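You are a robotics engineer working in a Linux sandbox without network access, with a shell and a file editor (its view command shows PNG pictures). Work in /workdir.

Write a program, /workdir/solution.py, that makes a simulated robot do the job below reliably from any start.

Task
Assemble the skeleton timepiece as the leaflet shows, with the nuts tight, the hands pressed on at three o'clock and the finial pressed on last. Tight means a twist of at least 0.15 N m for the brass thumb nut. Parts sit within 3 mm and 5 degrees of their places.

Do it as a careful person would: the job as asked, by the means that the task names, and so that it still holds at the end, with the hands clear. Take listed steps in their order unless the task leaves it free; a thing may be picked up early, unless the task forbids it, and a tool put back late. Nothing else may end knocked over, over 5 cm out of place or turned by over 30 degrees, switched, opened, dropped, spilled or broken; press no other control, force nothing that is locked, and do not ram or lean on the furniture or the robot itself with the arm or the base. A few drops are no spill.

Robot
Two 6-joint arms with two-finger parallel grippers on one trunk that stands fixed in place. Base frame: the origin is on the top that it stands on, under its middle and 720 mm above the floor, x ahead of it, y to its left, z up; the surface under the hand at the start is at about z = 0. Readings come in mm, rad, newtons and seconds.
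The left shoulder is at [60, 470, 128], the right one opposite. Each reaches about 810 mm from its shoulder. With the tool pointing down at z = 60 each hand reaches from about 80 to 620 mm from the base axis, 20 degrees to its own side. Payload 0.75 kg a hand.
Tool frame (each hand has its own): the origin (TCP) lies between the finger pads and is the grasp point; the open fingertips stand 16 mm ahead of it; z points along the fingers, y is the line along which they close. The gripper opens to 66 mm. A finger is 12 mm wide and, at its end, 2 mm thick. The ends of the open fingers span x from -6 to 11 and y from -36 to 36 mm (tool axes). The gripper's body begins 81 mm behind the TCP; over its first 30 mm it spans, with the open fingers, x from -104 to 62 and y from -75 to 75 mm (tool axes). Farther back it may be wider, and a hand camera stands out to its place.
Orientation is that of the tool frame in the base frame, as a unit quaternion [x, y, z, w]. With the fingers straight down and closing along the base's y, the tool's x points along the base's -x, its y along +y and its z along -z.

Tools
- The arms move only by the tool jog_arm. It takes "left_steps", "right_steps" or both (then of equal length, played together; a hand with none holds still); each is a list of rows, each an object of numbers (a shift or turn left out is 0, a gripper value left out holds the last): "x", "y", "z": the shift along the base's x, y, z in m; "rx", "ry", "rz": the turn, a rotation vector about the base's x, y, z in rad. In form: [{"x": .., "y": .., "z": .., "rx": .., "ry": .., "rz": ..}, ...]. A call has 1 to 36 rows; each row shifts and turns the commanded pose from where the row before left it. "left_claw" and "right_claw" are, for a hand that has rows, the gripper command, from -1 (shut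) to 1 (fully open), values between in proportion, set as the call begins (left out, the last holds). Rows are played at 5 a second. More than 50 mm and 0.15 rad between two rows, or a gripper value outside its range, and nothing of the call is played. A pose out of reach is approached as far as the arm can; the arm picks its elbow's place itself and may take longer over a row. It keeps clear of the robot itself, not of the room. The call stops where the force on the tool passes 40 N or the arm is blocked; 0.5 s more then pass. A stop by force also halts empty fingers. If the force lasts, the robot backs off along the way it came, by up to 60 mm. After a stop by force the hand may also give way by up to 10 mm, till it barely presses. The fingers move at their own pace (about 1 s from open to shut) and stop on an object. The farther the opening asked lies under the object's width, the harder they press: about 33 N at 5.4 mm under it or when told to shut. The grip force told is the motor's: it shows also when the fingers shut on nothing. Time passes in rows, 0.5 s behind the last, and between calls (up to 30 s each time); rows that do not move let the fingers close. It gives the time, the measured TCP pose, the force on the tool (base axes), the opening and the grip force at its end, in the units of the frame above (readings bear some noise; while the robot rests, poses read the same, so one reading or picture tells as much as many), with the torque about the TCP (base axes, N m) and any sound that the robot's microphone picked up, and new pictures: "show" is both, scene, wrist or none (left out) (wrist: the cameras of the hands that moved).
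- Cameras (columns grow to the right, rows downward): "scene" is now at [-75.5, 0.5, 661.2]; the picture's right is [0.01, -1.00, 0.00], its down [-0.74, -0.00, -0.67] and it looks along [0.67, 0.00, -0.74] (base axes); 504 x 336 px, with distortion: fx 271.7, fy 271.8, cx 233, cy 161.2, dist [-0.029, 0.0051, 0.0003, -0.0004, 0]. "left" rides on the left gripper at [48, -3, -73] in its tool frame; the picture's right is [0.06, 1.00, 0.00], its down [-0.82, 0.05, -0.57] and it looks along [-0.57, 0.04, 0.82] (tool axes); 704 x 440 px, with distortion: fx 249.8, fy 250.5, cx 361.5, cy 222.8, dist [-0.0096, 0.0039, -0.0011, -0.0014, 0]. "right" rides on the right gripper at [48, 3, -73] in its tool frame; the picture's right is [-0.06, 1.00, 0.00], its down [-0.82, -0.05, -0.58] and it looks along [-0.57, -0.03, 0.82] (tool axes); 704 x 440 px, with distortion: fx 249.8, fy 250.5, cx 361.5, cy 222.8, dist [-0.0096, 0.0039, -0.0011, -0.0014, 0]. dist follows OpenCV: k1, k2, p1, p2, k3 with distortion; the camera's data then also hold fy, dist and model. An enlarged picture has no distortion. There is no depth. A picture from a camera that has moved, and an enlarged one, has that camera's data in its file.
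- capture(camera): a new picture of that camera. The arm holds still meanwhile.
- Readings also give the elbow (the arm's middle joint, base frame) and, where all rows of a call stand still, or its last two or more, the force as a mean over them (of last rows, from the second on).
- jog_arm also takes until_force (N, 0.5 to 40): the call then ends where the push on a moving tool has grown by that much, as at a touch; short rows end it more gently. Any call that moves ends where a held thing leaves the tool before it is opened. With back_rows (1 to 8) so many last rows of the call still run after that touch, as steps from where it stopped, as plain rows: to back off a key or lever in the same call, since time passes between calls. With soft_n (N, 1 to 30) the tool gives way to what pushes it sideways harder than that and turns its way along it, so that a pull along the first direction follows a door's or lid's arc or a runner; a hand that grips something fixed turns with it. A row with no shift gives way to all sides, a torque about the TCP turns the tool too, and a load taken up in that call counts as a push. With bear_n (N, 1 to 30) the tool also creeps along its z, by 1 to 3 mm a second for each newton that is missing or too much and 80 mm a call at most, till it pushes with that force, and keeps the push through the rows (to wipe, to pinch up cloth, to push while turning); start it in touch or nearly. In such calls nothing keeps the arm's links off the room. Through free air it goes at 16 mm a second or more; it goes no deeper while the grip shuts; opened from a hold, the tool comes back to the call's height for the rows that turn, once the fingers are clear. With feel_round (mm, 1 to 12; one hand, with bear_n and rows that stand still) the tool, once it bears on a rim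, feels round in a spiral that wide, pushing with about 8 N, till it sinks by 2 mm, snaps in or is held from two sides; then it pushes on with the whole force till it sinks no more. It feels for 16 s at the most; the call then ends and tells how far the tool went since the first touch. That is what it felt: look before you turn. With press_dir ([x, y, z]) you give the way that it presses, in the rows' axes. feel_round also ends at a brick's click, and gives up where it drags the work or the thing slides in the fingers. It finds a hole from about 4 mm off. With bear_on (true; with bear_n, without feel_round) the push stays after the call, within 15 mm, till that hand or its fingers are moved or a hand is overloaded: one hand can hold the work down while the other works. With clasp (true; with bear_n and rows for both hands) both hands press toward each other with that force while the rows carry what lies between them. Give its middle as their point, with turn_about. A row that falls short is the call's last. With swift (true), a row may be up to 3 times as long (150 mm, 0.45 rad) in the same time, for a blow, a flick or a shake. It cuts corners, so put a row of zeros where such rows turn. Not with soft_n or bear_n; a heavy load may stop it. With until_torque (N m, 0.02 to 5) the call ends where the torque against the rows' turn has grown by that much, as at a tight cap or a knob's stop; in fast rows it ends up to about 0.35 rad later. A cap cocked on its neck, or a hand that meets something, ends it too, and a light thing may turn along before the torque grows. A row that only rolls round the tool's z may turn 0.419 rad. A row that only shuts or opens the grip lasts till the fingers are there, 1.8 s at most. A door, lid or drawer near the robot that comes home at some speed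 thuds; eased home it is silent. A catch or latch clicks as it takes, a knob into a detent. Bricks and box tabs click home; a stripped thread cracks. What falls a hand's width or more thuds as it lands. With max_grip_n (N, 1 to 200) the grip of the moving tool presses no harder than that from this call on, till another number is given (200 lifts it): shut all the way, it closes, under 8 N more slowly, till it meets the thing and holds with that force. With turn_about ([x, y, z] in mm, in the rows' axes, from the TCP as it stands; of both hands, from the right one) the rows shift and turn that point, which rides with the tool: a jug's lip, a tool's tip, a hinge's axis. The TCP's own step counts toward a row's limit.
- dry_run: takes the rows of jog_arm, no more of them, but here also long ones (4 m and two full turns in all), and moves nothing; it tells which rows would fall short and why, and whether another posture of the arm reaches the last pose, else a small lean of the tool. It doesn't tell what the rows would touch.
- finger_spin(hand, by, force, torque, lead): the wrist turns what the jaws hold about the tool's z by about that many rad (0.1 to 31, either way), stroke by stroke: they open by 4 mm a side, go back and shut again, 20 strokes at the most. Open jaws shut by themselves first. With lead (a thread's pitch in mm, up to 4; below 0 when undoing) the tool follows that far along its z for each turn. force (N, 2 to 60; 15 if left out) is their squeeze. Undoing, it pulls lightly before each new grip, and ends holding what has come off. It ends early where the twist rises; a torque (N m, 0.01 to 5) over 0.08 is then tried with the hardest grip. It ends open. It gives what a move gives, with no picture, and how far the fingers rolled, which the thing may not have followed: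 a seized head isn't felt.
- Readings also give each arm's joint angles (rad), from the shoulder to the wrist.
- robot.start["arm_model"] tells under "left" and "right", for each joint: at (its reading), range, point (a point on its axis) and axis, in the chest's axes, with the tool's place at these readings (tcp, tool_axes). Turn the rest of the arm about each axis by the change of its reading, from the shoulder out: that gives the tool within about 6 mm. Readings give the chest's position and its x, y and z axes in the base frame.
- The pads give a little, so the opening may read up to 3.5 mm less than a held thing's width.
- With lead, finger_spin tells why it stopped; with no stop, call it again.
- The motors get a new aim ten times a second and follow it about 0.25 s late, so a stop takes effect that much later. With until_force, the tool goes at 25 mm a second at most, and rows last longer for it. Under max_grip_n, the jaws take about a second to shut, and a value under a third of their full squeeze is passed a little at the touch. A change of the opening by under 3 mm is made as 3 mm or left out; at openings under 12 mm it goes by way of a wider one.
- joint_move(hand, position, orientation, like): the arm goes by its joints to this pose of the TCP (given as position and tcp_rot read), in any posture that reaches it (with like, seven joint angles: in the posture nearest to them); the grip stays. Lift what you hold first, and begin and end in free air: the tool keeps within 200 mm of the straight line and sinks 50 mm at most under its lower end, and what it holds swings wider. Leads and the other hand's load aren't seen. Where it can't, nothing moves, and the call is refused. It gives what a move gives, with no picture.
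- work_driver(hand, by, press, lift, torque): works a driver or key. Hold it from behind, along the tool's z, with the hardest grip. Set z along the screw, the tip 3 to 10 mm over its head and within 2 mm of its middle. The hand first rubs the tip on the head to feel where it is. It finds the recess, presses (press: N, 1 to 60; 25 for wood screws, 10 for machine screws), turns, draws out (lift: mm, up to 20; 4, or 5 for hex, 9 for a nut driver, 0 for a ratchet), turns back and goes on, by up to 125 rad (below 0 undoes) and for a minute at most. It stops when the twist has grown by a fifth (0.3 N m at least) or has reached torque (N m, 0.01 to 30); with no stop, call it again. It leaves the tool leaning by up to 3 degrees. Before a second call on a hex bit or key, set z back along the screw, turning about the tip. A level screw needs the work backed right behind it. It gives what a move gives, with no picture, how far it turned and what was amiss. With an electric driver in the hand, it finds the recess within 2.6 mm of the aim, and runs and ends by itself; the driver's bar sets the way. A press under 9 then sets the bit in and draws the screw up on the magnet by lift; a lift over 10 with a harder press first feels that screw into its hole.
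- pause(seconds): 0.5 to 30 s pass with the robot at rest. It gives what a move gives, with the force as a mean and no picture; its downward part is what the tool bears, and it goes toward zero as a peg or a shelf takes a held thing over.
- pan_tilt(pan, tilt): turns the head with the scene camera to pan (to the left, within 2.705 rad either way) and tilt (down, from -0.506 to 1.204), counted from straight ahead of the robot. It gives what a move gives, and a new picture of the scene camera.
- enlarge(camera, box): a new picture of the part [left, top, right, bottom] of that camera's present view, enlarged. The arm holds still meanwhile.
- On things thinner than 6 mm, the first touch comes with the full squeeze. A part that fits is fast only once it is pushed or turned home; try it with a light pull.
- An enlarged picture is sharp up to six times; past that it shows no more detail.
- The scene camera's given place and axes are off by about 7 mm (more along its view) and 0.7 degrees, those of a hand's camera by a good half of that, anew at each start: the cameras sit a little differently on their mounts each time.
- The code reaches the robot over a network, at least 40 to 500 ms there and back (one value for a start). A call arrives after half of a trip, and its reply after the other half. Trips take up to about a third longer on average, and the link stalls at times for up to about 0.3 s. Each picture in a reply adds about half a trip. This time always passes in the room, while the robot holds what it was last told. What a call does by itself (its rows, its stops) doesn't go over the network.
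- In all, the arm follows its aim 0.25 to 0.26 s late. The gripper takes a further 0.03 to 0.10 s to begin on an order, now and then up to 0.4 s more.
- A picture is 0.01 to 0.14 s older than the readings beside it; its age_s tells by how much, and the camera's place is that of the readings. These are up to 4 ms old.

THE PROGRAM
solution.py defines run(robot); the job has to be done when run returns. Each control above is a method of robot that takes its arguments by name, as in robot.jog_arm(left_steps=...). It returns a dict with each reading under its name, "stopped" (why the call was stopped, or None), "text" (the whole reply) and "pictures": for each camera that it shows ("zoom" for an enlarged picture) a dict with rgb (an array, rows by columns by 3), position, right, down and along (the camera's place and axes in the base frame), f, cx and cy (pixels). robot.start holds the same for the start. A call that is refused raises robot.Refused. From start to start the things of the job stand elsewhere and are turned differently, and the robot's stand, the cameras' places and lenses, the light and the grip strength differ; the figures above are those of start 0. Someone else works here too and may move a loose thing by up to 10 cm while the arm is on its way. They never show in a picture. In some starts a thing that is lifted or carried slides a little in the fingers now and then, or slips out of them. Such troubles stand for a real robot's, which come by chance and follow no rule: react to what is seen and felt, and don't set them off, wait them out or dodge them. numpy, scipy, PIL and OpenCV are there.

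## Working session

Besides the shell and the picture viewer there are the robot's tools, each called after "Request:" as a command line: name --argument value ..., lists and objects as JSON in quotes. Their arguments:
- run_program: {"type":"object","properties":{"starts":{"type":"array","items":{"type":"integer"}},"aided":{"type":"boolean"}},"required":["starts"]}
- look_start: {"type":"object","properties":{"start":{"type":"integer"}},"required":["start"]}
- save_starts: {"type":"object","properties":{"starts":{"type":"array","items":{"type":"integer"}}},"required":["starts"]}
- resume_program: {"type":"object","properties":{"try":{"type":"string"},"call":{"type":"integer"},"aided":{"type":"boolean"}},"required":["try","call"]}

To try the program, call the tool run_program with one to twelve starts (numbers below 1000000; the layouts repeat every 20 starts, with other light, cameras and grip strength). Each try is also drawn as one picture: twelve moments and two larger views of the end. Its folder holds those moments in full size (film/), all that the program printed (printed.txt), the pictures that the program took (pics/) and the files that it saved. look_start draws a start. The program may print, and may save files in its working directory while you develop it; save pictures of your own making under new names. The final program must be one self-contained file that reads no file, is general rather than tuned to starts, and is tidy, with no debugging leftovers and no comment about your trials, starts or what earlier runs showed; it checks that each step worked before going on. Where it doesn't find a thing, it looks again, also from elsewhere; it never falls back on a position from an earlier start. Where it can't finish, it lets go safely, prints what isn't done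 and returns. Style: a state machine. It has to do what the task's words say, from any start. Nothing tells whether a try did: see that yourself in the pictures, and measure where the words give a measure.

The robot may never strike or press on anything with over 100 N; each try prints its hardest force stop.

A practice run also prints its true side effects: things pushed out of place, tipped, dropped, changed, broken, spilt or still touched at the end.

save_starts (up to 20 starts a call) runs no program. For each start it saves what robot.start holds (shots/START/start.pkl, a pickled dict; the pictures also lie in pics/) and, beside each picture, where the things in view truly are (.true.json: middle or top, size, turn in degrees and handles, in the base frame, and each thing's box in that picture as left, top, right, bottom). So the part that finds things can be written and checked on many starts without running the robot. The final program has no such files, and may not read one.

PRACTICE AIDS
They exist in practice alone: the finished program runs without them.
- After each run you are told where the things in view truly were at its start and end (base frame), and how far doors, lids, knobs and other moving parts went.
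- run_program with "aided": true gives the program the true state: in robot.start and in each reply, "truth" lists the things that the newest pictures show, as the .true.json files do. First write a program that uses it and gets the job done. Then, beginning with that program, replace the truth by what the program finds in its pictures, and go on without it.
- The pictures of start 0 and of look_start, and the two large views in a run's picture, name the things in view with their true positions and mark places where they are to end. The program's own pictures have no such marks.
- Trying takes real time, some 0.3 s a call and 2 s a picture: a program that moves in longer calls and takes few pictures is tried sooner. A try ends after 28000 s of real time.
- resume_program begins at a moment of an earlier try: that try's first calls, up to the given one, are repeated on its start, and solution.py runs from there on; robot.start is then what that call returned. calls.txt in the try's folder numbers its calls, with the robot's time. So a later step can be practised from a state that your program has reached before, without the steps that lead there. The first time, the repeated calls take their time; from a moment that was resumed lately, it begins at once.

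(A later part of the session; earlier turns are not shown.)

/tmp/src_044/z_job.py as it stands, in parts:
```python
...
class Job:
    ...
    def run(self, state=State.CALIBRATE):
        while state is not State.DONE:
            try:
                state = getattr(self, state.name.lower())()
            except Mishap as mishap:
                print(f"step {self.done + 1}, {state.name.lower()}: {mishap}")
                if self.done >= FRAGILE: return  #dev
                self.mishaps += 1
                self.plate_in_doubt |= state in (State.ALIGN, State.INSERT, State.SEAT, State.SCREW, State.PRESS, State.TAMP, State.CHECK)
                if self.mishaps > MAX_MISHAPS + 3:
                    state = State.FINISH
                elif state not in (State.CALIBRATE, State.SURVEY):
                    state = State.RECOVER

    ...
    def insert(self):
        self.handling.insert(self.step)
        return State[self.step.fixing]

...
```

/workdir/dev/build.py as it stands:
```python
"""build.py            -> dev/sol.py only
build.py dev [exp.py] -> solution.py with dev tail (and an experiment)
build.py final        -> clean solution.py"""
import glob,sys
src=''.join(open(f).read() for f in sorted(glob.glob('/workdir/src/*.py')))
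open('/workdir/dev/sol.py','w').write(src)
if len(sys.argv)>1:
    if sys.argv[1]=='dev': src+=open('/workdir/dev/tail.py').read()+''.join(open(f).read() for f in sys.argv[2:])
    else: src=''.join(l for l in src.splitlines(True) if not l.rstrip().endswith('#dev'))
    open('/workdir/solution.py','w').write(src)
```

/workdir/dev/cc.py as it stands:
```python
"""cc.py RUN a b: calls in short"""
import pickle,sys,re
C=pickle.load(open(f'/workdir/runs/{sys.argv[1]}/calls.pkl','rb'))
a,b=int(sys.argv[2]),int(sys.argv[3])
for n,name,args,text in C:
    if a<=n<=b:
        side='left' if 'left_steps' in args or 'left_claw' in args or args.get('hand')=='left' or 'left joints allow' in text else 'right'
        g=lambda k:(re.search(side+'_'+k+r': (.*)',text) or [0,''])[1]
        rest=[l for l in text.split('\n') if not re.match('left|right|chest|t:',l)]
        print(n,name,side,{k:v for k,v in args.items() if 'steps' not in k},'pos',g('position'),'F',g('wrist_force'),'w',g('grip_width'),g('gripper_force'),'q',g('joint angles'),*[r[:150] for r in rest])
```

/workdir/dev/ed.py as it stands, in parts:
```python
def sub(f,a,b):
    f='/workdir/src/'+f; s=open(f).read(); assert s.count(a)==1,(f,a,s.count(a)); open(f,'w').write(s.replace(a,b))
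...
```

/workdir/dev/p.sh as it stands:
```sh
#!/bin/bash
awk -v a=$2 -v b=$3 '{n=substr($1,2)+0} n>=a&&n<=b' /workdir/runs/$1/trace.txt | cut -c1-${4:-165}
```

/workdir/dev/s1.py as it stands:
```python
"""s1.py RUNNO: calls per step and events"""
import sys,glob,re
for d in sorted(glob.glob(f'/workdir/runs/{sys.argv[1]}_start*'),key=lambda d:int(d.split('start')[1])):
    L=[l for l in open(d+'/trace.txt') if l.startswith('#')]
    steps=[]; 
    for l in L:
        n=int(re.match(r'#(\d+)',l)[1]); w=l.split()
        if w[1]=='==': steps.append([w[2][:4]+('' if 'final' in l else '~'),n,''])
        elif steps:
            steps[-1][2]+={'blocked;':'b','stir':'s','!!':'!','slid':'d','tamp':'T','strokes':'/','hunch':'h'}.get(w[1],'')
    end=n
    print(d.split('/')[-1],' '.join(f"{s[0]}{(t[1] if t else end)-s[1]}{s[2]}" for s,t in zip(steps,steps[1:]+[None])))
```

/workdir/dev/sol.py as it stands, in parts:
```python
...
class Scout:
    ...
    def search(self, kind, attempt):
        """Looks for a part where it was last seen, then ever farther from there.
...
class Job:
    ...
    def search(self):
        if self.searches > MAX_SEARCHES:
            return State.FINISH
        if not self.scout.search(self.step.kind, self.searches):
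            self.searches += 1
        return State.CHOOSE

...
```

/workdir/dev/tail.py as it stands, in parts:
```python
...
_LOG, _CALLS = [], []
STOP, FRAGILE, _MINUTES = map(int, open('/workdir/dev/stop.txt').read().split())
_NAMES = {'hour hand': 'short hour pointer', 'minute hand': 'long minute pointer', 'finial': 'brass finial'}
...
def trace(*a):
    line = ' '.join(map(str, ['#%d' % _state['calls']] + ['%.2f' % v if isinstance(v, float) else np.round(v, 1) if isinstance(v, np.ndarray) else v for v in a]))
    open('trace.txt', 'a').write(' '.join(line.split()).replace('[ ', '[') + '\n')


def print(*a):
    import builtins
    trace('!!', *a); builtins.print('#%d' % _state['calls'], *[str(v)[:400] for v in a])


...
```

```bash
cd /workdir && grep -h "!!" runs/044_start*/trace.txt | grep -v "File\|\^\^\|Type\|idle\|wring\|Traceback\|tighten\|job\.\|state = " | cut -c1-150 | head -20; sh dev/p.sh 044_start53 526 570 120 | cut -c1-120; cat > /tmp/e2.py <<'E'
import sys; sys.path.insert(0,'/workdir/dev')
from ed import *
sub('z_job.py','''            except Mishap as mishap:
''','''            except (Mishap, ArithmeticError, ValueError, cv2.error) as mishap:
                trace('!!', _tb.format_exc()[-700:]) if not isinstance(mishap, Mishap) else 0  #dev
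''')
E
python /tmp/e2.py; grep -n "_tb" dev/tail.py | head -3
```

```text
#136 !! stopped jog_arm stopped in row 6 (left hand): the held thing left the tool; the commanded pose is now the measured one
#136 !! step 1, pick: stopped in row 6 (left hand): the held thing left the tool; the commanded pose is now the measured one
#147 !! step 1, pick: it is not where it was
#558 !! aim lost [0. -0.1 0.1 -0. -0. 0. ]
#668 !! ~~~~~~~~~~~~~^~~~~~~~~~~~~~~~~~~~~~~~~~
#668 !! calls 668 robot time 910.00 wall 2358 cpu 82
#103 !! aim lost [0. 0. -0.1 -0. 0. -0. ]
#464 !! stopped jog_arm stopped in row 9 (right hand): the force on the tool passed its limit at 51 N (the readings are from after the stop); the comm
#464 !! step 9, seat: stopped in row 9 (right hand): the force on the tool passed its limit at 51 N (the readings are from after the stop); the comman
#700 !! ~~~~~~~~~~~~~^~~~~~~~~~~~~~~~~~~~~~~~~~
#700 !! calls 700 robot time 783.40 wall 1968 cpu 101
#432 !! step 9, pick: the arm fell short of its way
#446 !! step 9, pick: the arm fell short of its way
#682 !! ~~~~~~~~~~~~~^~~~~~~~~~~~~~~~~~~~~~~~~~
#682 !! calls 682 robot time 806.00 wall 2154 cpu 90
#554 !! aim lost [-0. -0.1 0.1 0. -0.1 0. ]
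#628 !! ~~~~~~~~~~~~~^~~~~~~~~~~~~~~~~~~~~~~~~~
#628 !! calls 628 robot time 712.30 wall 1853 cpu 85
#156 !! aim lost [0. -0.1 0. 0. -0. 0. ]
#257 !! stopped jog_arm stopped in row 2 (left hand): the held thing left the tool; the commanded pose is now the measured one
#526 plate 0.82 656 [-0. 1.8 0.3] [0. 0.1 0.6]
#526 check 0.93 [-0.1 -0.6 0.1] [-0.1 1.4 -0.2] [([396.0, 5.0, 85.0], -90.0, 0)]
#527 == brass thumb nut left final cost 7.21 pitch 30 h 9.67 from [243.2 -172.3 16.5] 0 to [395.6 120.3 89. ] 0
#530 find 1.02 [244.9 -175. 9. ] [1.7 -2.7 -1. ] 0.21
#532 find 1.02 [245.3 -175.2 9.7] [0.4 -0.1 0.7] 0.12
#534 reach 2 0.60 [-2.2 2.3 -2.7] 3.43
#535 reach 2 0.60 [-0.5 1.3 -2. ] 0.45
#537 reach 0 0.60 [0.2 -1.5 1.4] 3.66
#538 reach 0 0.60 [0. 1.2 0.2] -0.40
#539 reach 0 0 [-0.3 -1.5 1.7] -0.70
#540 shut 21.40 23.00 [-1.9 -0.9 -1.5] [-3.5 11.5 0.8]
#542 held 0.96 pad [1.1 -0. -0.6] turn [0.2 -0.1 -0.1] opening 21.40
#542 !! aim lost [-0. -0.1 0. 0. -0. -0. ]
#546 plate 0.75 385 [-0.9 1. 1.3] [0.4 -0.7 0.5]
#546 offset [-2. -4.6 19.2] tilt [-0.1 0.8 -0.4] [-0.1 -0.5 3. ]
#548 plate 0.69 315 [0.4 0.8 -0.3] [0.2 -0.9 0.7]
#548 offset [2. 0.2 8.4] tilt [0.1 0.3 -0.3] [1.1 -0.7 2.5]
#550 offset [5.3 0.6 8.4] tilt [0.2 -0.1 0.6] [3.8 -1.6 0.3]
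#552 held 1.10 pad [0.4 0.1 -0.8] turn [0.8 -2.4 -0.4] opening 20.80
#552 offset [5.2 0.3 0. ] tilt [-1.9 1.1 0.7] [-3.8 4.9 7.7]
#552 blocked; bias [-0. 0. 0.]
#554 offset [4.3 1.1 8.3] tilt [-2.3 0.6 0.6] [4.6 -4.2 -1.5]
#556 offset [-0.9 -1. 6.1] tilt [-0.5 -0.2 -0.2] [3.5 -1.2 -0.4]
#558 offset [0.5 -0.4 5.9] tilt [-0.4 -0.5 0.4] [2.4 -1.5 -1. ]
#560 offset [0.5 -1.1 -4.9] tilt [-0. 0.3 0.5] [-0.7 1. 6.1]
#564 strokes left 0.00 26
#567 find 1.00 [394. 120.1 94.7] [-1.6 -0.2 0.1] 0.16
#569 find 0.98 [394.2 120.2 94.8] [0.3 0.2 0.1] 0.32
4:import pickle as _pk, sys as _sys, time as _time, traceback as _tb
163:        [print(l) for l in _tb.format_exc().splitlines()[-7:]]
```

```bash
cd /workdir && python dev/build.py final >/dev/null && python dev/lint.py solution.py | grep -v "unused local"; python dev/build.py dev && python dev/build.py; rm -rf /tmp/src_045; cp -r src /tmp/src_045
```

```text
unused globals ['Hole', 'run', 'stud']
read, never set ['Refused', 'as_matrix', 'as_quat', 'as_rotvec', 'from_euler', 'from_matrix', 'from_quat', 'start']
set, never read ['check', 'choose', 'finish', 'leave', 'locate', 'pick', 'recover', 'regrip', 'relay', 'screw']
```

Request:
run_program --starts '[44,54,55,58,59,72,73,77]' --aided true

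```text
start 44: the program ran to its end; ended at 2154 s after 1316 calls; force stops 0; side effects: none; picture: runs/045_start44/film.png
truly, at the start (base frame, mm): mainspring barrel middle [540.0, 312.0, 30.0], turned -147.0 degrees; center wheel middle [386.0, 285.0, 32.0], turned -90.0 degrees; third wheel middle [476.0, 200.0, 32.0], turned -90.0 degrees; fourth wheel middle [430.0, 121.0, 32.0], turned 92.0 degrees; pallet anchor middle [331.0, 147.0, 32.0], turned -90.0 degrees; brass pillar middle [254.0, 373.0, 8.0], turned 1.0 degrees; brass pillar middle [261.0, 114.0, 33.0], turned -135.0 degrees; bridge bar middle [281.0, -50.0, 24.0], turned -90.0 degrees; clock face middle [372.0, -453.0, 12.0], turned 161.0 degrees; bell stem middle [511.0, -222.0, 35.0], turned -58.0 degrees; steel bell middle [487.0, -352.0, 20.0], turned 45.0 degrees; brass thumb nut middle [307.0, -217.0, 17.0], turned 57.0 degrees; brass thumb nut middle [334.0, -340.0, 17.0], turned 130.0 degrees; brass thumb nut middle [316.0, -380.0, 17.0], turned -90.0 degrees; short hour pointer middle [419.0, -212.0, 15.0], turned -134.0 degrees; long minute pointer middle [363.0, -446.0, 5.0], turned -80.0 degrees
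truly, at the end (base frame, mm): mainspring barrel middle [396.0, 26.0, 58.0], turned 146.0 degrees; bridge bar middle [395.0, -44.0, 85.0], turned -90.0 degrees; clock face middle [396.0, -12.0, 91.0], turned -88.0 degrees; steel bell middle [456.0, -100.0, 78.0], turned 90.0 degrees; short hour pointer middle [396.0, -17.0, 104.0], turned -89.0 degrees; long minute pointer middle [406.0, -12.0, 114.0], turned -91.0 degrees; brass finial middle [396.0, -12.0, 126.0], turned -169.0 degrees; timepiece leaflet middle [640.0, -335.0, 133.0], turned -90.0 degrees; clock job board middle [366.0, -50.0, 12.0], turned -90.0 degrees; timepiece back plate middle [418.0, -49.0, 68.0], turned -90.0 degrees
#367 step 7, pick: stopped in row 6 (right hand): the held thing left the tool; the commanded pose is now the measured one
#892 step 14, pick: stopped in row 6 (right hand): the held thing left the tool; the commanded pose is now the measured one
#1316 calls 1316 robot time 2153.4 wall 6142 cpu 236

start 54: the program ran to its end; ended at 1568 s after 1307 calls; force stops 0; side effects: none; picture: runs/045_start54/film.png
truly, at the start (base frame, mm): mainspring barrel middle [472.0, 367.0, 32.0], turned 52.0 degrees; center wheel middle [351.0, 399.0, 22.0], turned 143.0 degrees; third wheel middle [476.0, 250.0, 32.0], turned -90.0 degrees; fourth wheel middle [450.0, 177.0, 32.0], turned -163.0 degrees; escape wheel middle [347.0, 277.0, 32.0], turned 5.0 degrees; pallet anchor middle [331.0, 197.0, 32.0], turned -90.0 degrees; brass pillar middle [220.0, 382.0, 33.0], turned -124.0 degrees; brass pillar middle [212.0, 186.0, 33.0], turned -18.0 degrees; bridge bar middle [281.0, 0.0, 24.0], turned -90.0 degrees; clock face middle [377.0, -370.0, 19.0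], turned 119.0 degrees; bell stem middle [437.0, -168.0, 35.0], turned -29.0 degrees; steel bell middle [494.0, -247.0, 20.0], turned 114.0 degrees; brass thumb nut middle [234.0, -131.0, 17.0], turned -116.0 degrees; brass thumb nut middle [297.0, -158.0, 17.0], turned 100.0 degrees; brass thumb nut middle [316.0, -330.0, 17.0], turned -90.0 degrees; short hour pointer middle [406.0, -195.0, 15.0], turned -90.0 degrees
truly, at the end (base frame, mm): mainspring barrel middle [396.0, 74.0, 58.0], turned -12.0 degrees; center wheel middle [396.0, 37.0, 58.0], turned 100.0 degrees; third wheel middle [396.0, 3.0, 58.0], turned -157.0 degrees; fourth wheel middle [396.0, -27.0, 58.0], turned 72.0 degrees; escape wheel middle [396.0, -54.0, 58.0], turned -34.0 degrees; pallet anchor middle [396.0, -74.0, 58.0], turned -90.0 degrees; brass pillar middle [396.0, -106.0, 58.0], turned -159.0 degrees; brass pillar middle [396.0, 117.0, 58.0], turned 102.0 degrees; bridge bar middle [396.0, 6.0, 85.0], turned -90.0 degrees; clock face middle [395.0, 37.0, 91.0], turned -90.0 degrees; steel bell middle [455.0, -51.0, 78.0], turned 161.0 degrees; brass thumb nut middle [396.0, 117.0, 95.0], turned -166.0 degrees; brass thumb nut middle [456.0, -51.0, 94.0], turned 36.0 degrees; brass thumb nut middle [396.0, -107.0, 95.0], turned -40.0 degrees; short hour pointer middle [396.0, 32.0, 104.0], turned -89.0 degrees; long minute pointer middle [406.0, 37.0, 114.0], turned -91.0 degrees
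#229 step 4, pick: it is not where it was
#1307 calls 1307 robot time 1568.3 wall 4985 cpu 188

start 55: the program ran to its end; ended at 1636 s after 1269 calls; force stops 0; side effects: none; picture: runs/045_start55/film.png
truly, at the start (base frame, mm): mainspring barrel middle [472.0, 426.0, 32.0], turned -34.0 degrees; center wheel middle [414.0, 274.0, 32.0], turned 1.0 degrees; third wheel middle [540.0, 342.0, 22.0], turned 113.0 degrees; fourth wheel middle [496.0, 233.0, 32.0], turned 55.0 degrees; pallet anchor middle [333.0, 225.0, 32.0], turned -159.0 degrees; brass pillar middle [322.0, 384.0, 33.0], turned -95.0 degrees; bridge bar middle [281.0, 50.0, 24.0], turned -90.0 degrees; clock face middle [421.0, -341.0, 13.0], turned 173.0 degrees; bell stem middle [330.0, -146.0, 35.0], turned 137.0 degrees; steel bell middle [481.0, -220.0, 20.0], turned -90.0 degrees; brass thumb nut middle [289.0, -136.0, 17.0], turned -7.0 degrees; brass thumb nut middle [326.0, -210.0, 17.0], turned -90.0 degrees; brass thumb nut middle [313.0, -348.0, 10.0], turned 44.0 degrees; short hour pointer middle [397.0, -114.0, 15.0], turned -176.0 degrees; long minute pointer middle [366.0, -175.0, 15.0], turned -2.0 degrees; timepiece back plate middle [418.0, 50.0, 68.0], turned -90.0 degrees
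truly, at the end (base frame, mm): mainspring barrel middle [396.0, 125.0, 58.0], turned -102.0 degrees; center wheel middle [396.0, 88.0, 58.0], turned -14.0 degrees; third wheel middle [396.0, 54.0, 58.0], turned 90.0 degrees; fourth wheel middle [396.0, 24.0, 58.0], turned 12.0 degrees; escape wheel middle [396.0, -2.0, 58.0], turned -75.0 degrees; pallet anchor middle [396.0, -22.0, 58.0], turned -89.0 degrees; brass pillar middle [395.0, 169.0, 58.0], turned 14.0 degrees; brass pillar middle [397.0, -56.0, 58.0], turned 149.0 degrees; bridge bar middle [395.0, 57.0, 85.0], turned -90.0 degrees; clock face middle [395.0, 88.0, 91.0], turned -89.0 degrees; bell stem middle [457.0, 1.0, 61.0], turned 137.0 degrees; steel bell middle [456.0, 1.0, 78.0], turned -74.0 degrees; brass thumb nut middle [395.0, 168.0, 95.0], turned -115.0 degrees; brass thumb nut middle [456.0, 1.0, 94.0], turned 134.0 degrees; short hour pointer middle [396.0, 83.0, 104.0], turned -89.0 degrees; long minute pointer middle [405.0, 88.0, 114.0], turned -89.0 degrees
truly, parts that move: postal scale tare key slides from 0 (shut) to 3 (open) mm: -0 at the start, -0 to -0 on the way, -0 at the end
#209 step 3, pick: it is not where it was
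#465 step 9, seat: the part hangs on its stud
#1269 calls 1269 robot time 1636.1 wall 4947 cpu 231

start 58: the program ran to its end; ended at 1678 s after 1330 calls; force stops 0; side effects: none; picture: runs/045_start58/film.png
truly, at the start (base frame, mm): mainspring barrel middle [471.0, 382.0, 32.0], turned 7.0 degrees; center wheel middle [318.0, 366.0, 32.0], turned -29.0 degrees; third wheel middle [426.0, 250.0, 32.0], turned -90.0 degrees; fourth wheel middle [393.0, 177.0, 32.0], turned 170.0 degrees; escape wheel middle [296.0, 293.0, 32.0], turned -86.0 degrees; pallet anchor middle [281.0, 197.0, 32.0], turned -90.0 degrees; bridge bar middle [231.0, 0.0, 24.0], turned -90.0 degrees; clock face middle [424.0, -234.0, 17.0], turned 150.0 degrees; bell stem middle [335.0, -217.0, 35.0], turned 88.0 degrees; steel bell middle [305.0, -403.0, 17.0], turned 82.0 degrees; brass thumb nut middle [276.0, -260.0, 17.0], turned -90.0 degrees; brass thumb nut middle [278.0, -302.0, 17.0], turned 100.0 degrees; short hour pointer middle [372.0, -197.0, 15.0], turned -60.0 degrees; long minute pointer middle [399.0, -388.0, 15.0], turned 177.0 degrees; brass finial middle [400.0, -348.0, 17.0], turned -177.0 degrees; timepiece back plate middle [368.0, 0.0, 68.0], turned -90.0 degrees
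truly, at the end (base frame, mm): mainspring barrel middle [346.0, 73.0, 58.0], turned -57.0 degrees; center wheel middle [346.0, 36.0, 58.0], turned -127.0 degrees; third wheel middle [346.0, 2.0, 58.0], turned -146.0 degrees; fourth wheel middle [346.0, -28.0, 58.0], turned 146.0 degrees; escape wheel middle [346.0, -54.0, 58.0], turned -68.0 degrees; pallet anchor middle [346.0, -74.0, 58.0], turned -90.0 degrees; brass pillar middle [346.0, -107.0, 58.0], turned 91.0 degrees; bridge bar middle [346.0, 4.0, 85.0], turned -90.0 degrees; clock face middle [345.0, 37.0, 91.0], turned -90.0 degrees; steel bell middle [406.0, -51.0, 78.0], turned -149.0 degrees; brass thumb nut middle [406.0, -51.0, 94.0], turned 16.0 degrees; short hour pointer middle [346.0, 31.0, 104.0], turned -92.0 degrees; long minute pointer middle [356.0, 37.0, 114.0], turned -90.0 degrees; brass finial middle [346.0, 37.0, 126.0], turned -61.0 degrees; timepiece leaflet middle [594.0, -314.0, 133.0], turned -90.0 degrees
#173 step 2, pick: it is not where it was
#315 step 5, pick: it is not where it was
#468 step 9, pick: the arm fell short of its way
#482 step 9, pick: the arm fell short of its way
#648 step 11, regrip: it is not where it was
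#1330 calls 1330 robot time 1678.1 wall 5621 cpu 206

start 59: the program ran to its end; ended at 1540 s after 1201 calls; force stops 0; side effects: none; picture: runs/045_start59/film.png
truly, at the start (base frame, mm): mainspring barrel middle [519.0, 387.0, 32.0], turned -136.0 degrees; center wheel middle [386.0, 335.0, 32.0], turned -90.0 degrees; third wheel middle [448.0, 258.0, 32.0], turned 150.0 degrees; fourth wheel middle [411.0, 190.0, 32.0], turned -90.0 degrees; escape wheel middle [236.0, 143.0, 32.0], turned 153.0 degrees; pallet anchor middle [488.0, 168.0, 32.0], turned 7.0 degrees; brass pillar middle [322.0, 415.0, 8.0], turned -2.0 degrees; brass pillar middle [365.0, 276.0, 33.0], turned 149.0 degrees; bridge bar middle [281.0, 0.0, 24.0], turned -90.0 degrees; clock face middle [444.0, -405.0, 12.0], turned 35.0 degrees; bell stem middle [481.0, -163.0, 35.0], turned 105.0 degrees; steel bell middle [493.0, -250.0, 20.0], turned 43.0 degrees; brass thumb nut middle [219.0, -177.0, 17.0], turned -142.0 degrees; brass thumb nut middle [326.0, -260.0, 17.0], turned -90.0 degrees; brass thumb nut middle [330.0, -377.0, 17.0], turned 13.0 degrees; short hour pointer middle [347.0, -200.0, 15.0], turned -149.0 degrees
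truly, at the end (base frame, mm): mainspring barrel middle [395.0, 74.0, 58.0], turned 158.0 degrees; center wheel middle [396.0, 37.0, 58.0], turned -124.0 degrees; third wheel middle [396.0, 3.0, 58.0], turned -99.0 degrees; fourth wheel middle [396.0, -27.0, 58.0], turned 135.0 degrees; escape wheel middle [395.0, -54.0, 58.0], turned 146.0 degrees; pallet anchor middle [395.0, -74.0, 58.0], turned -90.0 degrees; brass pillar middle [396.0, -107.0, 58.0], turned -155.0 degrees; brass pillar middle [396.0, 118.0, 58.0], turned -99.0 degrees; bridge bar middle [396.0, 4.0, 85.0], turned -90.0 degrees; clock face middle [396.0, 36.0, 91.0], turned -90.0 degrees; bell stem middle [456.0, -51.0, 61.0], turned 111.0 degrees; steel bell middle [456.0, -51.0, 78.0], turned 65.0 degrees; brass thumb nut middle [396.0, 117.0, 95.0], turned -175.0 degrees; brass thumb nut middle [456.0, -51.0, 94.0], turned -99.0 degrees; brass thumb nut middle [396.0, -107.0, 95.0], turned 38.0 degrees; short hour pointer middle [395.0, 32.0, 104.0], turned -92.0 degrees
#1201 calls 1201 robot time 1540.5 wall 4868 cpu 179

start 72: the program ran to its end; ended at 1827 s after 1285 calls; force stops 0; side effects: none; picture: runs/045_start72/film.png
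truly, at the start (base frame, mm): mainspring barrel middle [514.0, 438.0, 32.0], turned -146.0 degrees; center wheel middle [386.0, 385.0, 32.0], turned -90.0 degrees; third wheel middle [437.0, 293.0, 32.0], turned 126.0 degrees; fourth wheel middle [419.0, 230.0, 32.0], turned 1.0 degrees; escape wheel middle [216.0, 175.0, 32.0], turned -179.0 degrees; pallet anchor middle [354.0, 246.0, 32.0], turned -118.0 degrees; brass pillar middle [293.0, 466.0, 8.0], turned 1.0 degrees; brass pillar middle [225.0, 116.0, 33.0], turned -159.0 degrees; bridge bar middle [281.0, 50.0, 24.0], turned -90.0 degrees; clock face middle [388.0, -226.0, 18.0], turned -119.0 degrees; bell stem middle [403.0, -164.0, 35.0], turned 83.0 degrees; steel bell middle [481.0, -220.0, 20.0], turned -90.0 degrees; brass thumb nut middle [326.0, -140.0, 17.0], turned -90.0 degrees; brass thumb nut middle [326.0, -210.0, 17.0], turned -90.0 degrees; brass thumb nut middle [314.0, -353.0, 11.0], turned -4.0 degrees; short hour pointer middle [494.0, -105.0, 15.0], turned 172.0 degrees
truly, at the end (base frame, mm): mainspring barrel middle [396.0, 125.0, 58.0], turned 124.0 degrees; center wheel middle [397.0, 88.0, 58.0], turned -114.0 degrees; third wheel middle [397.0, 54.0, 58.0], turned 80.0 degrees; fourth wheel middle [396.0, 25.0, 58.0], turned -32.0 degrees; escape wheel middle [396.0, -3.0, 58.0], turned -169.0 degrees; pallet anchor middle [396.0, -22.0, 58.0], turned -90.0 degrees; brass pillar middle [396.0, -56.0, 58.0], turned 104.0 degrees; brass pillar middle [396.0, 169.0, 58.0], turned -13.0 degrees; bridge bar middle [396.0, 56.0, 85.0], turned -90.0 degrees; clock face middle [396.0, 88.0, 91.0], turned -90.0 degrees; bell stem middle [457.0, 1.0, 61.0], turned 67.0 degrees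; steel bell middle [457.0, 1.0, 78.0], turned -27.0 degrees; brass thumb nut middle [396.0, -56.0, 95.0], turned -118.0 degrees; brass thumb nut middle [396.0, 168.0, 95.0], turned -123.0 degrees; short hour pointer middle [396.0, 83.0, 104.0], turned -90.0 degrees; long minute pointer middle [406.0, 88.0, 114.0], turned -90.0 degrees
#1060 step 15, pick: the fingers were stopped on their way down
#1285 calls 1285 robot time 1827.1 wall 5543 cpu 255

start 73: the program ran to its end; ended at 2088 s after 1365 calls; force stops 0; side effects: none; picture: runs/045_start73/film.png
truly, at the start (base frame, mm): mainspring barrel middle [543.0, 368.0, 29.0], turned 54.0 degrees; center wheel middle [377.0, 408.0, 20.0], turned 168.0 degrees; third wheel middle [492.0, 266.0, 32.0], turned -67.0 degrees; fourth wheel middle [411.0, 190.0, 32.0], turned -90.0 degrees; escape wheel middle [366.0, 255.0, 32.0], turned -90.0 degrees; pallet anchor middle [340.0, 202.0, 32.0], turned 54.0 degrees; brass pillar middle [330.0, 318.0, 33.0], turned 133.0 degrees; brass pillar middle [204.0, 281.0, 33.0], turned -94.0 degrees; bridge bar middle [281.0, 0.0, 24.0], turned -90.0 degrees; clock face middle [418.0, -400.0, 12.0], turned 128.0 degrees; bell stem middle [373.0, -187.0, 35.0], turned -152.0 degrees; steel bell middle [501.0, -389.0, 20.0], turned -1.0 degrees; brass thumb nut middle [241.0, -175.0, 17.0], turned -134.0 degrees; brass thumb nut middle [326.0, -260.0, 17.0], turned -90.0 degrees; brass thumb nut middle [316.0, -330.0, 17.0], turned -90.0 degrees; short hour pointer middle [416.0, -175.0, 15.0], turned -152.0 degrees
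truly, at the end (base frame, mm): mainspring barrel middle [396.0, 75.0, 58.0], turned -17.0 degrees; center wheel middle [397.0, 38.0, 58.0], turned -35.0 degrees; third wheel middle [397.0, 4.0, 58.0], turned -134.0 degrees; fourth wheel middle [397.0, -26.0, 58.0], turned 130.0 degrees; escape wheel middle [396.0, -53.0, 58.0], turned -121.0 degrees; pallet anchor middle [396.0, -72.0, 58.0], turned -90.0 degrees; brass pillar middle [396.0, -106.0, 58.0], turned 66.0 degrees; brass pillar middle [396.0, 119.0, 58.0], turned 53.0 degrees; bridge bar middle [396.0, 7.0, 85.0], turned -90.0 degrees; clock face middle [397.0, 39.0, 91.0], turned -91.0 degrees; bell stem middle [456.0, -49.0, 61.0], turned 111.0 degrees; steel bell middle [457.0, -50.0, 78.0], turned 45.0 degrees; brass thumb nut middle [396.0, 118.0, 95.0], turned -176.0 degrees; brass thumb nut middle [397.0, -106.0, 95.0], turned -50.0 degrees; brass thumb nut middle [456.0, -49.0, 94.0], turned -90.0 degrees; short hour pointer middle [396.0, 33.0, 104.0], turned -89.0 degrees
#418 step 7, pick: the part is not seen in the fingers
#892 step 13, insert: the part did not go on its post
#1365 calls 1365 robot time 2088.1 wall 6196 cpu 231

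start 77: the program ran to its end; ended at 1649 s after 1296 calls; force stops 0; side effects: none; picture: runs/045_start77/film.png
truly, at the start (base frame, mm): mainspring barrel middle [529.0, 327.0, 32.0], turned 92.0 degrees; center wheel middle [379.0, 426.0, 20.0], turned 128.0 degrees; third wheel middle [360.0, 317.0, 32.0], turned -103.0 degrees; fourth wheel middle [426.0, 175.0, 32.0], turned 16.0 degrees; pallet anchor middle [495.0, 210.0, 32.0], turned -116.0 degrees; brass pillar middle [313.0, 422.0, 8.0], turned 179.0 degrees; bridge bar middle [281.0, 0.0, 24.0], turned -90.0 degrees; clock face middle [350.0, -316.0, 17.0], turned 85.0 degrees; bell stem middle [396.0, -209.0, 35.0], turned -149.0 degrees; steel bell middle [483.0, -257.0, 20.0], turned -79.0 degrees; brass thumb nut middle [326.0, -260.0, 17.0], turned -90.0 degrees; brass thumb nut middle [327.0, -379.0, 17.0], turned -147.0 degrees; short hour pointer middle [352.0, -192.0, 15.0], turned 140.0 degrees; long minute pointer middle [393.0, -395.0, 12.0], turned -51.0 degrees; timepiece back plate middle [418.0, 0.0, 68.0], turned -90.0 degrees; clock job board middle [366.0, 0.0, 12.0], turned -90.0 degrees
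truly, at the end (base frame, mm): mainspring barrel middle [395.0, 74.0, 58.0], turned -10.0 degrees; center wheel middle [396.0, 37.0, 58.0], turned -36.0 degrees; third wheel middle [396.0, 4.0, 58.0], turned 17.0 degrees; escape wheel middle [395.0, -53.0, 58.0], turned -95.0 degrees; pallet anchor middle [395.0, -73.0, 58.0], turned -89.0 degrees; brass pillar middle [395.0, -107.0, 58.0], turned 23.0 degrees; brass pillar middle [396.0, 118.0, 58.0], turned 56.0 degrees; bridge bar middle [396.0, 5.0, 85.0], turned -90.0 degrees; clock face middle [396.0, 38.0, 91.0], turned -90.0 degrees; steel bell middle [455.0, -50.0, 78.0], turned -43.0 degrees; brass thumb nut middle [395.0, 118.0, 95.0], turned 30.0 degrees; short hour pointer middle [395.0, 32.0, 104.0], turned -91.0 degrees; long minute pointer middle [405.0, 38.0, 114.0], turned -90.0 degrees; brass finial middle [395.0, 38.0, 126.0], turned 124.0 degrees; timepiece leaflet middle [640.0, -285.0, 133.0], turned -90.0 degrees
#1296 calls 1296 robot time 1649.2 wall 4994 cpu 257
```

```bash
cd /workdir; python dev/s1.py 045; cat > dev/s2.py <<'E'
"""s2.py RUNNO: nut twists, hand and finial checks"""
import sys,glob,re
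for d in sorted(glob.glob(f'/workdir/runs/{sys.argv[1]}_start*'),key=lambda d:int(d.split('start')[1])):
    L=[l.rstrip() for l in open(d+'/trace.txt') if l.startswith('#')]
    print(d.split('/')[-1]); cur=None; tw=[]; turns=''; out=[]
    for l in L:
        w=l.split()
        if w[1]=='==': cur=' '.join(w[2:4])
        if w[1]=='stroke': turns=w[4]
        if w[1]=='wring': tw.append(w[2]); last=l
        if w[1]=='check' and cur:
            t=l[l.rfind('[(['):] if '[([' in l else ''
            if 'thumb' in cur: out.append(f"nut n={len(tw)} turns {turns} tw {' '.join(tw[-4:])} gap {re.findall(r'\[(.*?)\]',l)[0].split()[2]} {t}"); tw=[]
            elif cur.split()[0] in ('hour','minute','finial'): out.append(f"{cur.split()[0]} {w[2]} gap {re.findall(r'\[(.*?)\]',l)[0].split()[2]} yaw {re.findall(r'\[(.*?)\]',l)[1].split()[2]} {t}")
    print('   '+'\n   '.join(o for o in out if o.startswith('nut'))); print('   '+' | '.join(o for o in out if not o.startswith('nut')))
E
python dev/s2.py 045 | sed 's/\.0,/,/g;s/\.0\]/]/g'
```

```text
045_start44 main29s cent28 thir29 four36 esca29 pall~24 pall38 bell20!! bell45 bras29 bras~21 bras44! stee36 brid42 bras127b/ bras161bs/ bras20!! bras~31h bras130bs/ cloc45 hour73 minu~19 minu41 fini77b!T!
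045_start54 main30 cent31 thir39 four14!h four~29h four35 esca36s pall35! bell43 bras39 bras~20 bras34 stee42 brid43 bras166bsbsbsbds/ bras189bsbsbsbsbs/ bras166bs/ cloc40 hour40 minu~23 minu42 fini47b!
045_start55 main33 cent33 thir14!h thir29 four35s esca39 pall36 bell37 bras33 bras54! stee36 brid79 bras~25 bras142bs/ bras121bs/ bras154b/ cloc~20 cloc35s hour~20 hour45!s minu~23 minu36 fini52b!
045_start58 main42d cent14!h cent~29h cent35 thir35 four31s esca12!h esca37s pall38 bell35! bras30 bras~12! bras~14! bras~20 bras34 stee35 brid142sbds! bras171b/ bras138bs/ bras132b/ cloc35 hour51 minu33 fini49b!
045_start59 main34 cent27 thir27 four37! esca43! pall35s bell39 bras41 bras~23 bras29 stee36 brid47 bras135b/ bras141bs/ bras193b/ cloc~19 cloc27 hour54 minu38 fini40b!
045_start72 main25 cent28 thir41sb four34 esca40s pall33 bell37 bras29 bras~21 bras41 stee33 brid44! bras~20 bras154b/ bras152bs/ bras180bs/ cloc~17!h cloc~22 cloc32 hour~24 hour37 minu~20 minu32 fini47b!
045_start73 main88h cent41s thir32 four25 esca35 pall32 bell25! bell40 bras32 bras~19 bras28 stee31 brid80s bras124b/ bras132bsbsbsbsbsbsbsb! bras126bs/ bras165b/ cloc26 hour41 minu42 fini50b!
045_start77 main37 cent30 thir37 four38 esca41 pall41 bell42 bras35 bras~21 bras31 stee30 brid54 bras171!b/ bras125b/ bras162b/ cloc32 hour~20 hour53 minu~23 minu61sb fini55b!
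045_start44
   nut n=22 turns 5.78 tw 0.10 0.22 0.22 0.28 gap -0.2 [([396, 68, 95], -15, 0)]
   nut n=43 turns 5.78 tw 0.19 0.20 0.32 0.26 gap 1.3 [([396, -155, 95], -50, 0)]
   nut n=20 turns 5.78 tw 0.18 0.22 0.20 0.27 gap -0.7 [([456, -99, 94], 106, 0)]
   hour 0.80 gap 4.5 yaw 0.4 [([396, -17, 109], -89, 1)] | hour 0.77 gap 1.9 yaw 1.1 [([396, -16, 105], -89, 0)] | hour 0.85 gap -0.2 yaw 0.3 [([397, -17, 104], -89, 0)] | minute 0.87 gap 0.8 yaw 0.  | minute 0.92 gap -0.7 yaw -0.7  | finial 0.88 gap 2.2 yaw -0. [([396, -11, 127], -168, 0)] | finial 0.87 gap 0.1 yaw -0. [([396, -12, 126], -169, 0)]
045_start54
   nut n=28 turns 5.69 tw 0.19 0.22 0.25 0.23 gap -0.4 [([397, 118, 95], -167, 0)]
   nut n=34 turns 5.78 tw 0.21 0.25 0.24 0.24 gap -0.5 [([396, -107, 95], -40, 0)]
   nut n=12 turns 5.78 tw 0.16 0.16 0.23 0.26 gap -0.1 [([456, -51, 94], 36, 0)]
   hour 0.75 gap 7.2 yaw -0.1 [([396, 32, 111], -90, 1)] | hour 0.76 gap 2.6 yaw -0.1 [([396, 31, 106], -90, 1)] | hour 0.82 gap -0.4 yaw 0.7 [([396, 32, 104], -89, 0)] | minute 0.78 gap 7. yaw -0.3 [([406, 37, 121], -91, 1)] | minute 0.77 gap 3. yaw -0.5 [([406, 37, 117], -91, 1)] | minute 0.83 gap -0.1 yaw -0.7 [([406, 37, 114], -91, 0)] | finial 0.85 gap 0.6 yaw -0. 
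045_start55
   nut n=28 turns 5.69 tw 0.20 0.27 0.28 0.31 gap 1. [([397, 168, 95], -116, 0)]
   nut n=25 turns 5.78 tw 0.10 0.28 0.31 0.25 gap 3.7 [([397, -56, 95], -6, 0)]
   nut n=0 turns 5.78 tw  gap 0.7 [([397, -56, 95], -6, 0)]
   nut n=10 turns 5.78 tw 0.21 0.14 0.30 0.34 gap 0.5 [([457, 1, 94], 134, 0)]
   hour 0.81 gap 8.5 yaw -0.7 [([396, 83, 112], -90, 1)] | hour 0.78 gap 2.4 yaw -0. [([397, 83, 107], -89, 1)] | hour 0.83 gap -0.7 yaw 0. [([397, 83, 104], -89, 0)] | minute 0.77 gap 0.4 yaw 0.3 [([407, 89, 115], -90, 1)] | minute 0.82 gap -1. yaw -0.2 [([407, 89, 114], -90, 0)] | finial 0.85 gap 1.5 yaw 0. [([396, 88, 126], -18, 0)]
045_start58
   nut n=51 turns 5.78 tw 0.01 0.31 0.28 0.30 gap 1.6 [([346, 117, 95], -72, 0)]
   nut n=33 turns 5.78 tw -0.07 0.25 0.26 0.24 gap -0.1 [([346, -107, 95], -53, 0)]
   nut n=28 turns 5.78 tw 0.21 0.22 0.24 0.23 gap -1.9 [([406, -51, 94], 16, 0)]
   hour 0.70 gap 5.2 yaw 0.6 [([346, 31, 110], -90, 1)] | hour 0.71 gap 1.4 yaw 0.2 [([346, 32, 106], -90, 1)] | hour 0.74 gap 0.7 yaw -0.5 [([346, 31, 105], -91, 0)] | hour 0.73 gap 0.5 yaw -1.8 [([346, 31, 105], -92, 1)] | hour 0.75 gap -0. yaw -1.5 [([346, 31, 104], -92, 0)] | hour 0.82 gap -0.5 yaw -1.8 [([346, 31, 104], -92, 0)] | minute 0.83 gap 1.7 yaw 0.3 [([356, 36, 117], -90, 1)] | minute 0.92 gap -1.7 yaw -0.2 [([356, 37, 114], -90, 0)] | finial 0.83 gap 0. yaw -0. [([346, 37, 126], -61, 0)]
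045_start59
   nut n=28 turns 5.69 tw 0.19 0.25 0.25 0.25 gap 1.8 [([396, 118, 95], -176, 0)]
   nut n=37 turns 5.78 tw -0.00 0.33 0.24 0.28 gap -1.9 [([396, -106, 95], 38, 0)]
   nut n=33 turns 5.69 tw 0.06 0.16 0.21 0.29 gap -1.1 [([456, -50, 94], -99, 0)]
   hour 0.75 gap 8.4 yaw 0.4 [([396, 32, 112], -90, 1)] | hour 0.74 gap 4.4 yaw 0.1 [([396, 32, 108], -90, 1)] | hour 0.86 gap -0.7 yaw -1.4 [([396, 32, 104], -92, 0)] | minute 0.90 gap 9.3 yaw 0.1  | minute 0.91 gap 2.8 yaw 0.3  | minute 0.93 gap -0.7 yaw -1.  | finial 0.82 gap 0.3 yaw -0. 
045_start72
   nut n=41 turns 5.78 tw 0.00 0.33 0.24 0.26 gap 0.8 [([396, 168, 95], -124, 0)]
   nut n=41 turns 5.78 tw 0.21 0.20 0.24 0.28 gap 0.1 [([396, -56, 95], -118, 0)]
   nut n=8 turns 5.78 tw 0.11 0.15 0.19 0.36 gap -1.5 [([456, 0, 94], 30, 0)]
   hour 0.76 gap 10.1 yaw -0.4 [([397, 83, 113], -90, 1)] | hour 0.76 gap 3.6 yaw 0.4 [([397, 83, 107], -89, 1)] | hour 0.85 gap -0.1 yaw 0. [([397, 83, 104], -90, 0)] | minute 0.75 gap 1.6 yaw 0.2  | minute 0.84 gap -0.1 yaw 0.1  | finial 0.85 gap 0.2 yaw 0. 
045_start73
   nut n=24 turns 5.78 tw 0.22 0.24 0.19 0.29 gap -1. [([396, 118, 95], -177, 0)]
   nut n=21 turns 5.78 tw 0.03 0.25 0.25 0.30 gap 0.9 [([396, -106, 95], -50, 0)]
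   nut n=28 turns 5.62 tw 0.09 0.19 0.23 0.23 gap -1.9 [([457, -49, 94], -90, 0)]
   hour 0.78 gap 5.3 yaw -0.3 [([397, 33, 110], -89, 0)] | hour 0.77 gap 4.6 yaw -0.2 [([397, 34, 109], -89, 0)] | hour 0.84 gap -0.5 yaw -0.2 [([397, 33, 104], -89, 0)] | minute 0.85 gap 7.1 yaw -0.1  | minute 0.88 gap 3. yaw -0.1  | minute 0.90 gap -0. yaw -0.7  | minute 0.90 gap -1. yaw -0.9  | finial 0.82 gap 0.8 yaw 0. 
045_start77
   nut n=51 turns 5.69 tw 0.11 0.32 0.38 0.33 gap 0.1 [([396, 118, 95], 30, 0)]
   nut n=25 turns 5.78 tw 0.24 0.24 0.21 0.32 gap 1.4 [([396, -106, 95], -35, 0)]
   nut n=22 turns 5.62 tw 0.09 0.25 0.26 0.29 gap -0.4 [([455, -50, 94], -127, 0)]
   hour 0.67 gap 12.7 yaw -0.1 [([396, 32, 117], -91, 1)] | hour 0.64 gap 4.7 yaw -0.2 [([396, 32, 109], -91, 1)] | hour 0.74 gap -2.3 yaw -19.5 [([395, 32, 104], -91, 0)] | hour 0.83 gap -3.1 yaw 3.3 [([395, 32, 104], -91, 0)] | minute 0.74 gap 7.8 yaw -0.2 [([406, 37, 125], -90, 2)] | minute 0.74 gap 3.1 yaw -0.6 [([406, 37, 120], -90, 2)] | minute 0.88 gap -2.9 yaw 0.6 [([405, 38, 114], -90, 0)] | finial 0.86 gap 0.8 yaw 0. 
```

```bash
cd /workdir && cat > dev/s3.py <<'E'
"""s3.py RUNNO: true nut yaw (unwound) against twist in the last wring steps"""
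import sys,glob,re
for d in sorted(glob.glob(f'/workdir/runs/{sys.argv[1]}_start*'),key=lambda d:int(d.split('start')[1])):
    L=[l.rstrip() for l in open(d+'/trace.txt') if l.startswith('#')]
    tw=[]
    for l in L:
        w=l.split()
        if w[1]=='wring':
            m=re.search(r'\], (-?\d+)\.0, \d+\)\]',l); tw.append((float(w[2]),float(w[4]),int(m[1]) if m else None,int(w[0][1:])))
        if w[1]=='check' and tw:
            m=re.search(r'\], (-?\d+)\.0, \d+\)\]',l); end=int(m[1]) if m else tw[-1][2]
            s=''
            for a,b in zip(tw[-17:],tw[-16:] if len(tw)>16 else tw[1:]):
                s+=('| ' if b[3]-a[3]>1 else '')+f"{'' if b[2] is None else (b[2]-end+180)%360-180}:{round(b[0]*100)} "
            print(d[-2:],s); tw=[]
E
python dev/s3.py 045
```

```text
44 121:4 110:6 99:5 88:6 77:4 67:5 56:3 45:3 33:1 23:7 13:7 13:-1 11:10 2:22 1:22 0:28 
44 10:16 9:11 8:19 6:18 5:19 4:21 3:22 2:26 | 2:8 2:3 2:3 2:20 2:19 2:20 1:32 1:26 
44 111:3 100:2 89:1 78:5 67:0 56:2 46:2 35:-1 24:5 15:8 12:0 11:9 3:18 2:22 1:20 0:27 
54 86:-1 75:1 64:5 54:6 44:4 33:-2 24:5 20:-1 16:14 15:11 15:10 4:22 3:19 2:22 1:25 1:23 
54 12:9 11:16 10:16 9:16 8:14 7:12 6:15 5:16 4:17 3:18 | 3:7 3:20 2:21 2:25 1:24 0:24 
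54 77:-4 66:3 55:-3 44:-7 33:-1 22:2 12:6 2:16 1:16 0:23 0:26 
55 56:6 45:4 34:10 23:9 12:16 11:16 10:15 9:18 8:20 7:19 6:20 5:26 3:20 | 3:27 1:28 0:31 
55 90:-1 79:4 69:-3 58:0 47:2 36:1 26:7 15:6 13:4 12:13 11:13 10:12 10:10 2:28 0:31 0:25 
55 24:4 14:8 5:19 4:17 3:9 3:21 2:14 1:30 0:34 
58 5:19 | 5:22 4:23 4:24 4:25 4:19 4:20 3:16 3:24 3:17 | 3:2 3:3 3:1 2:31 1:28 1:30 
58 8:17 7:17 7:12 7:16 | 6:20 5:18 5:13 5:17 5:13 5:13 5:10 5:10 5:-7 1:25 1:26 0:24 
58 81:4 70:4 59:3 49:1 38:-1 27:5 16:9 10:7 10:-11 5:18 4:18 3:18 2:21 1:22 1:24 0:23 
59 92:4 81:4 70:3 59:1 49:3 38:2 27:4 16:6 12:8 12:1 5:24 4:24 3:19 2:25 1:25 0:25 
59 9:17 8:19 7:20 6:15 5:24 | 5:16 5:17 5:15 5:14 5:15 5:12 5:12 5:0 2:33 1:24 0:28 
59 119:-1 108:4 97:0 86:-2 74:2 63:-4 51:-4 40:1 28:-3 17:15 | 16:4 14:0 12:6 1:16 0:21 0:29 
72 9:17 | 8:21 7:18 7:23 7:17 6:23 6:12 6:22 6:21 5:21 | 6:-7 6:5 6:0 1:33 1:24 1:26 
72 | 5:21 4:20 4:18 4:13 4:16 3:15 3:15 3:17 3:16 | 3:12 3:13 3:24 3:21 2:20 1:24 0:28 
72 5:16 4:14 3:14 2:11 1:15 0:19 0:36 
73 80:4 70:1 59:3 48:1 37:3 26:5 16:10 16:1 14:10 5:21 5:16 4:21 3:22 2:24 1:19 0:29 
73 121:6 110:5 99:3 88:5 78:3 67:3 56:6 45:8 34:3 24:6 13:12 11:4 11:3 2:25 1:25 0:30 
73 | 49:-1 48:0 46:-3 35:-5 25:-2 20:-2 17:3 7:13 6:16 5:11 5:21 3:18 3:9 2:19 1:23 0:23 
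77 10:21 | 9:21 9:21 9:17 9:22 9:21 9:19 9:15 9:16 8:14 | 9:-6 9:5 9:11 2:32 1:38 0:33 
77 62:5 51:5 41:5 30:6 19:11 13:7 13:-4 8:15 7:16 6:19 5:22 4:19 3:24 2:24 2:21 0:32 
77 97:0 85:-6 75:-7 64:-4 53:0 42:3 | 40:4 39:-9 37:8 27:-9 22:-10 19:-1 11:9 2:25 1:26 0:29 
```

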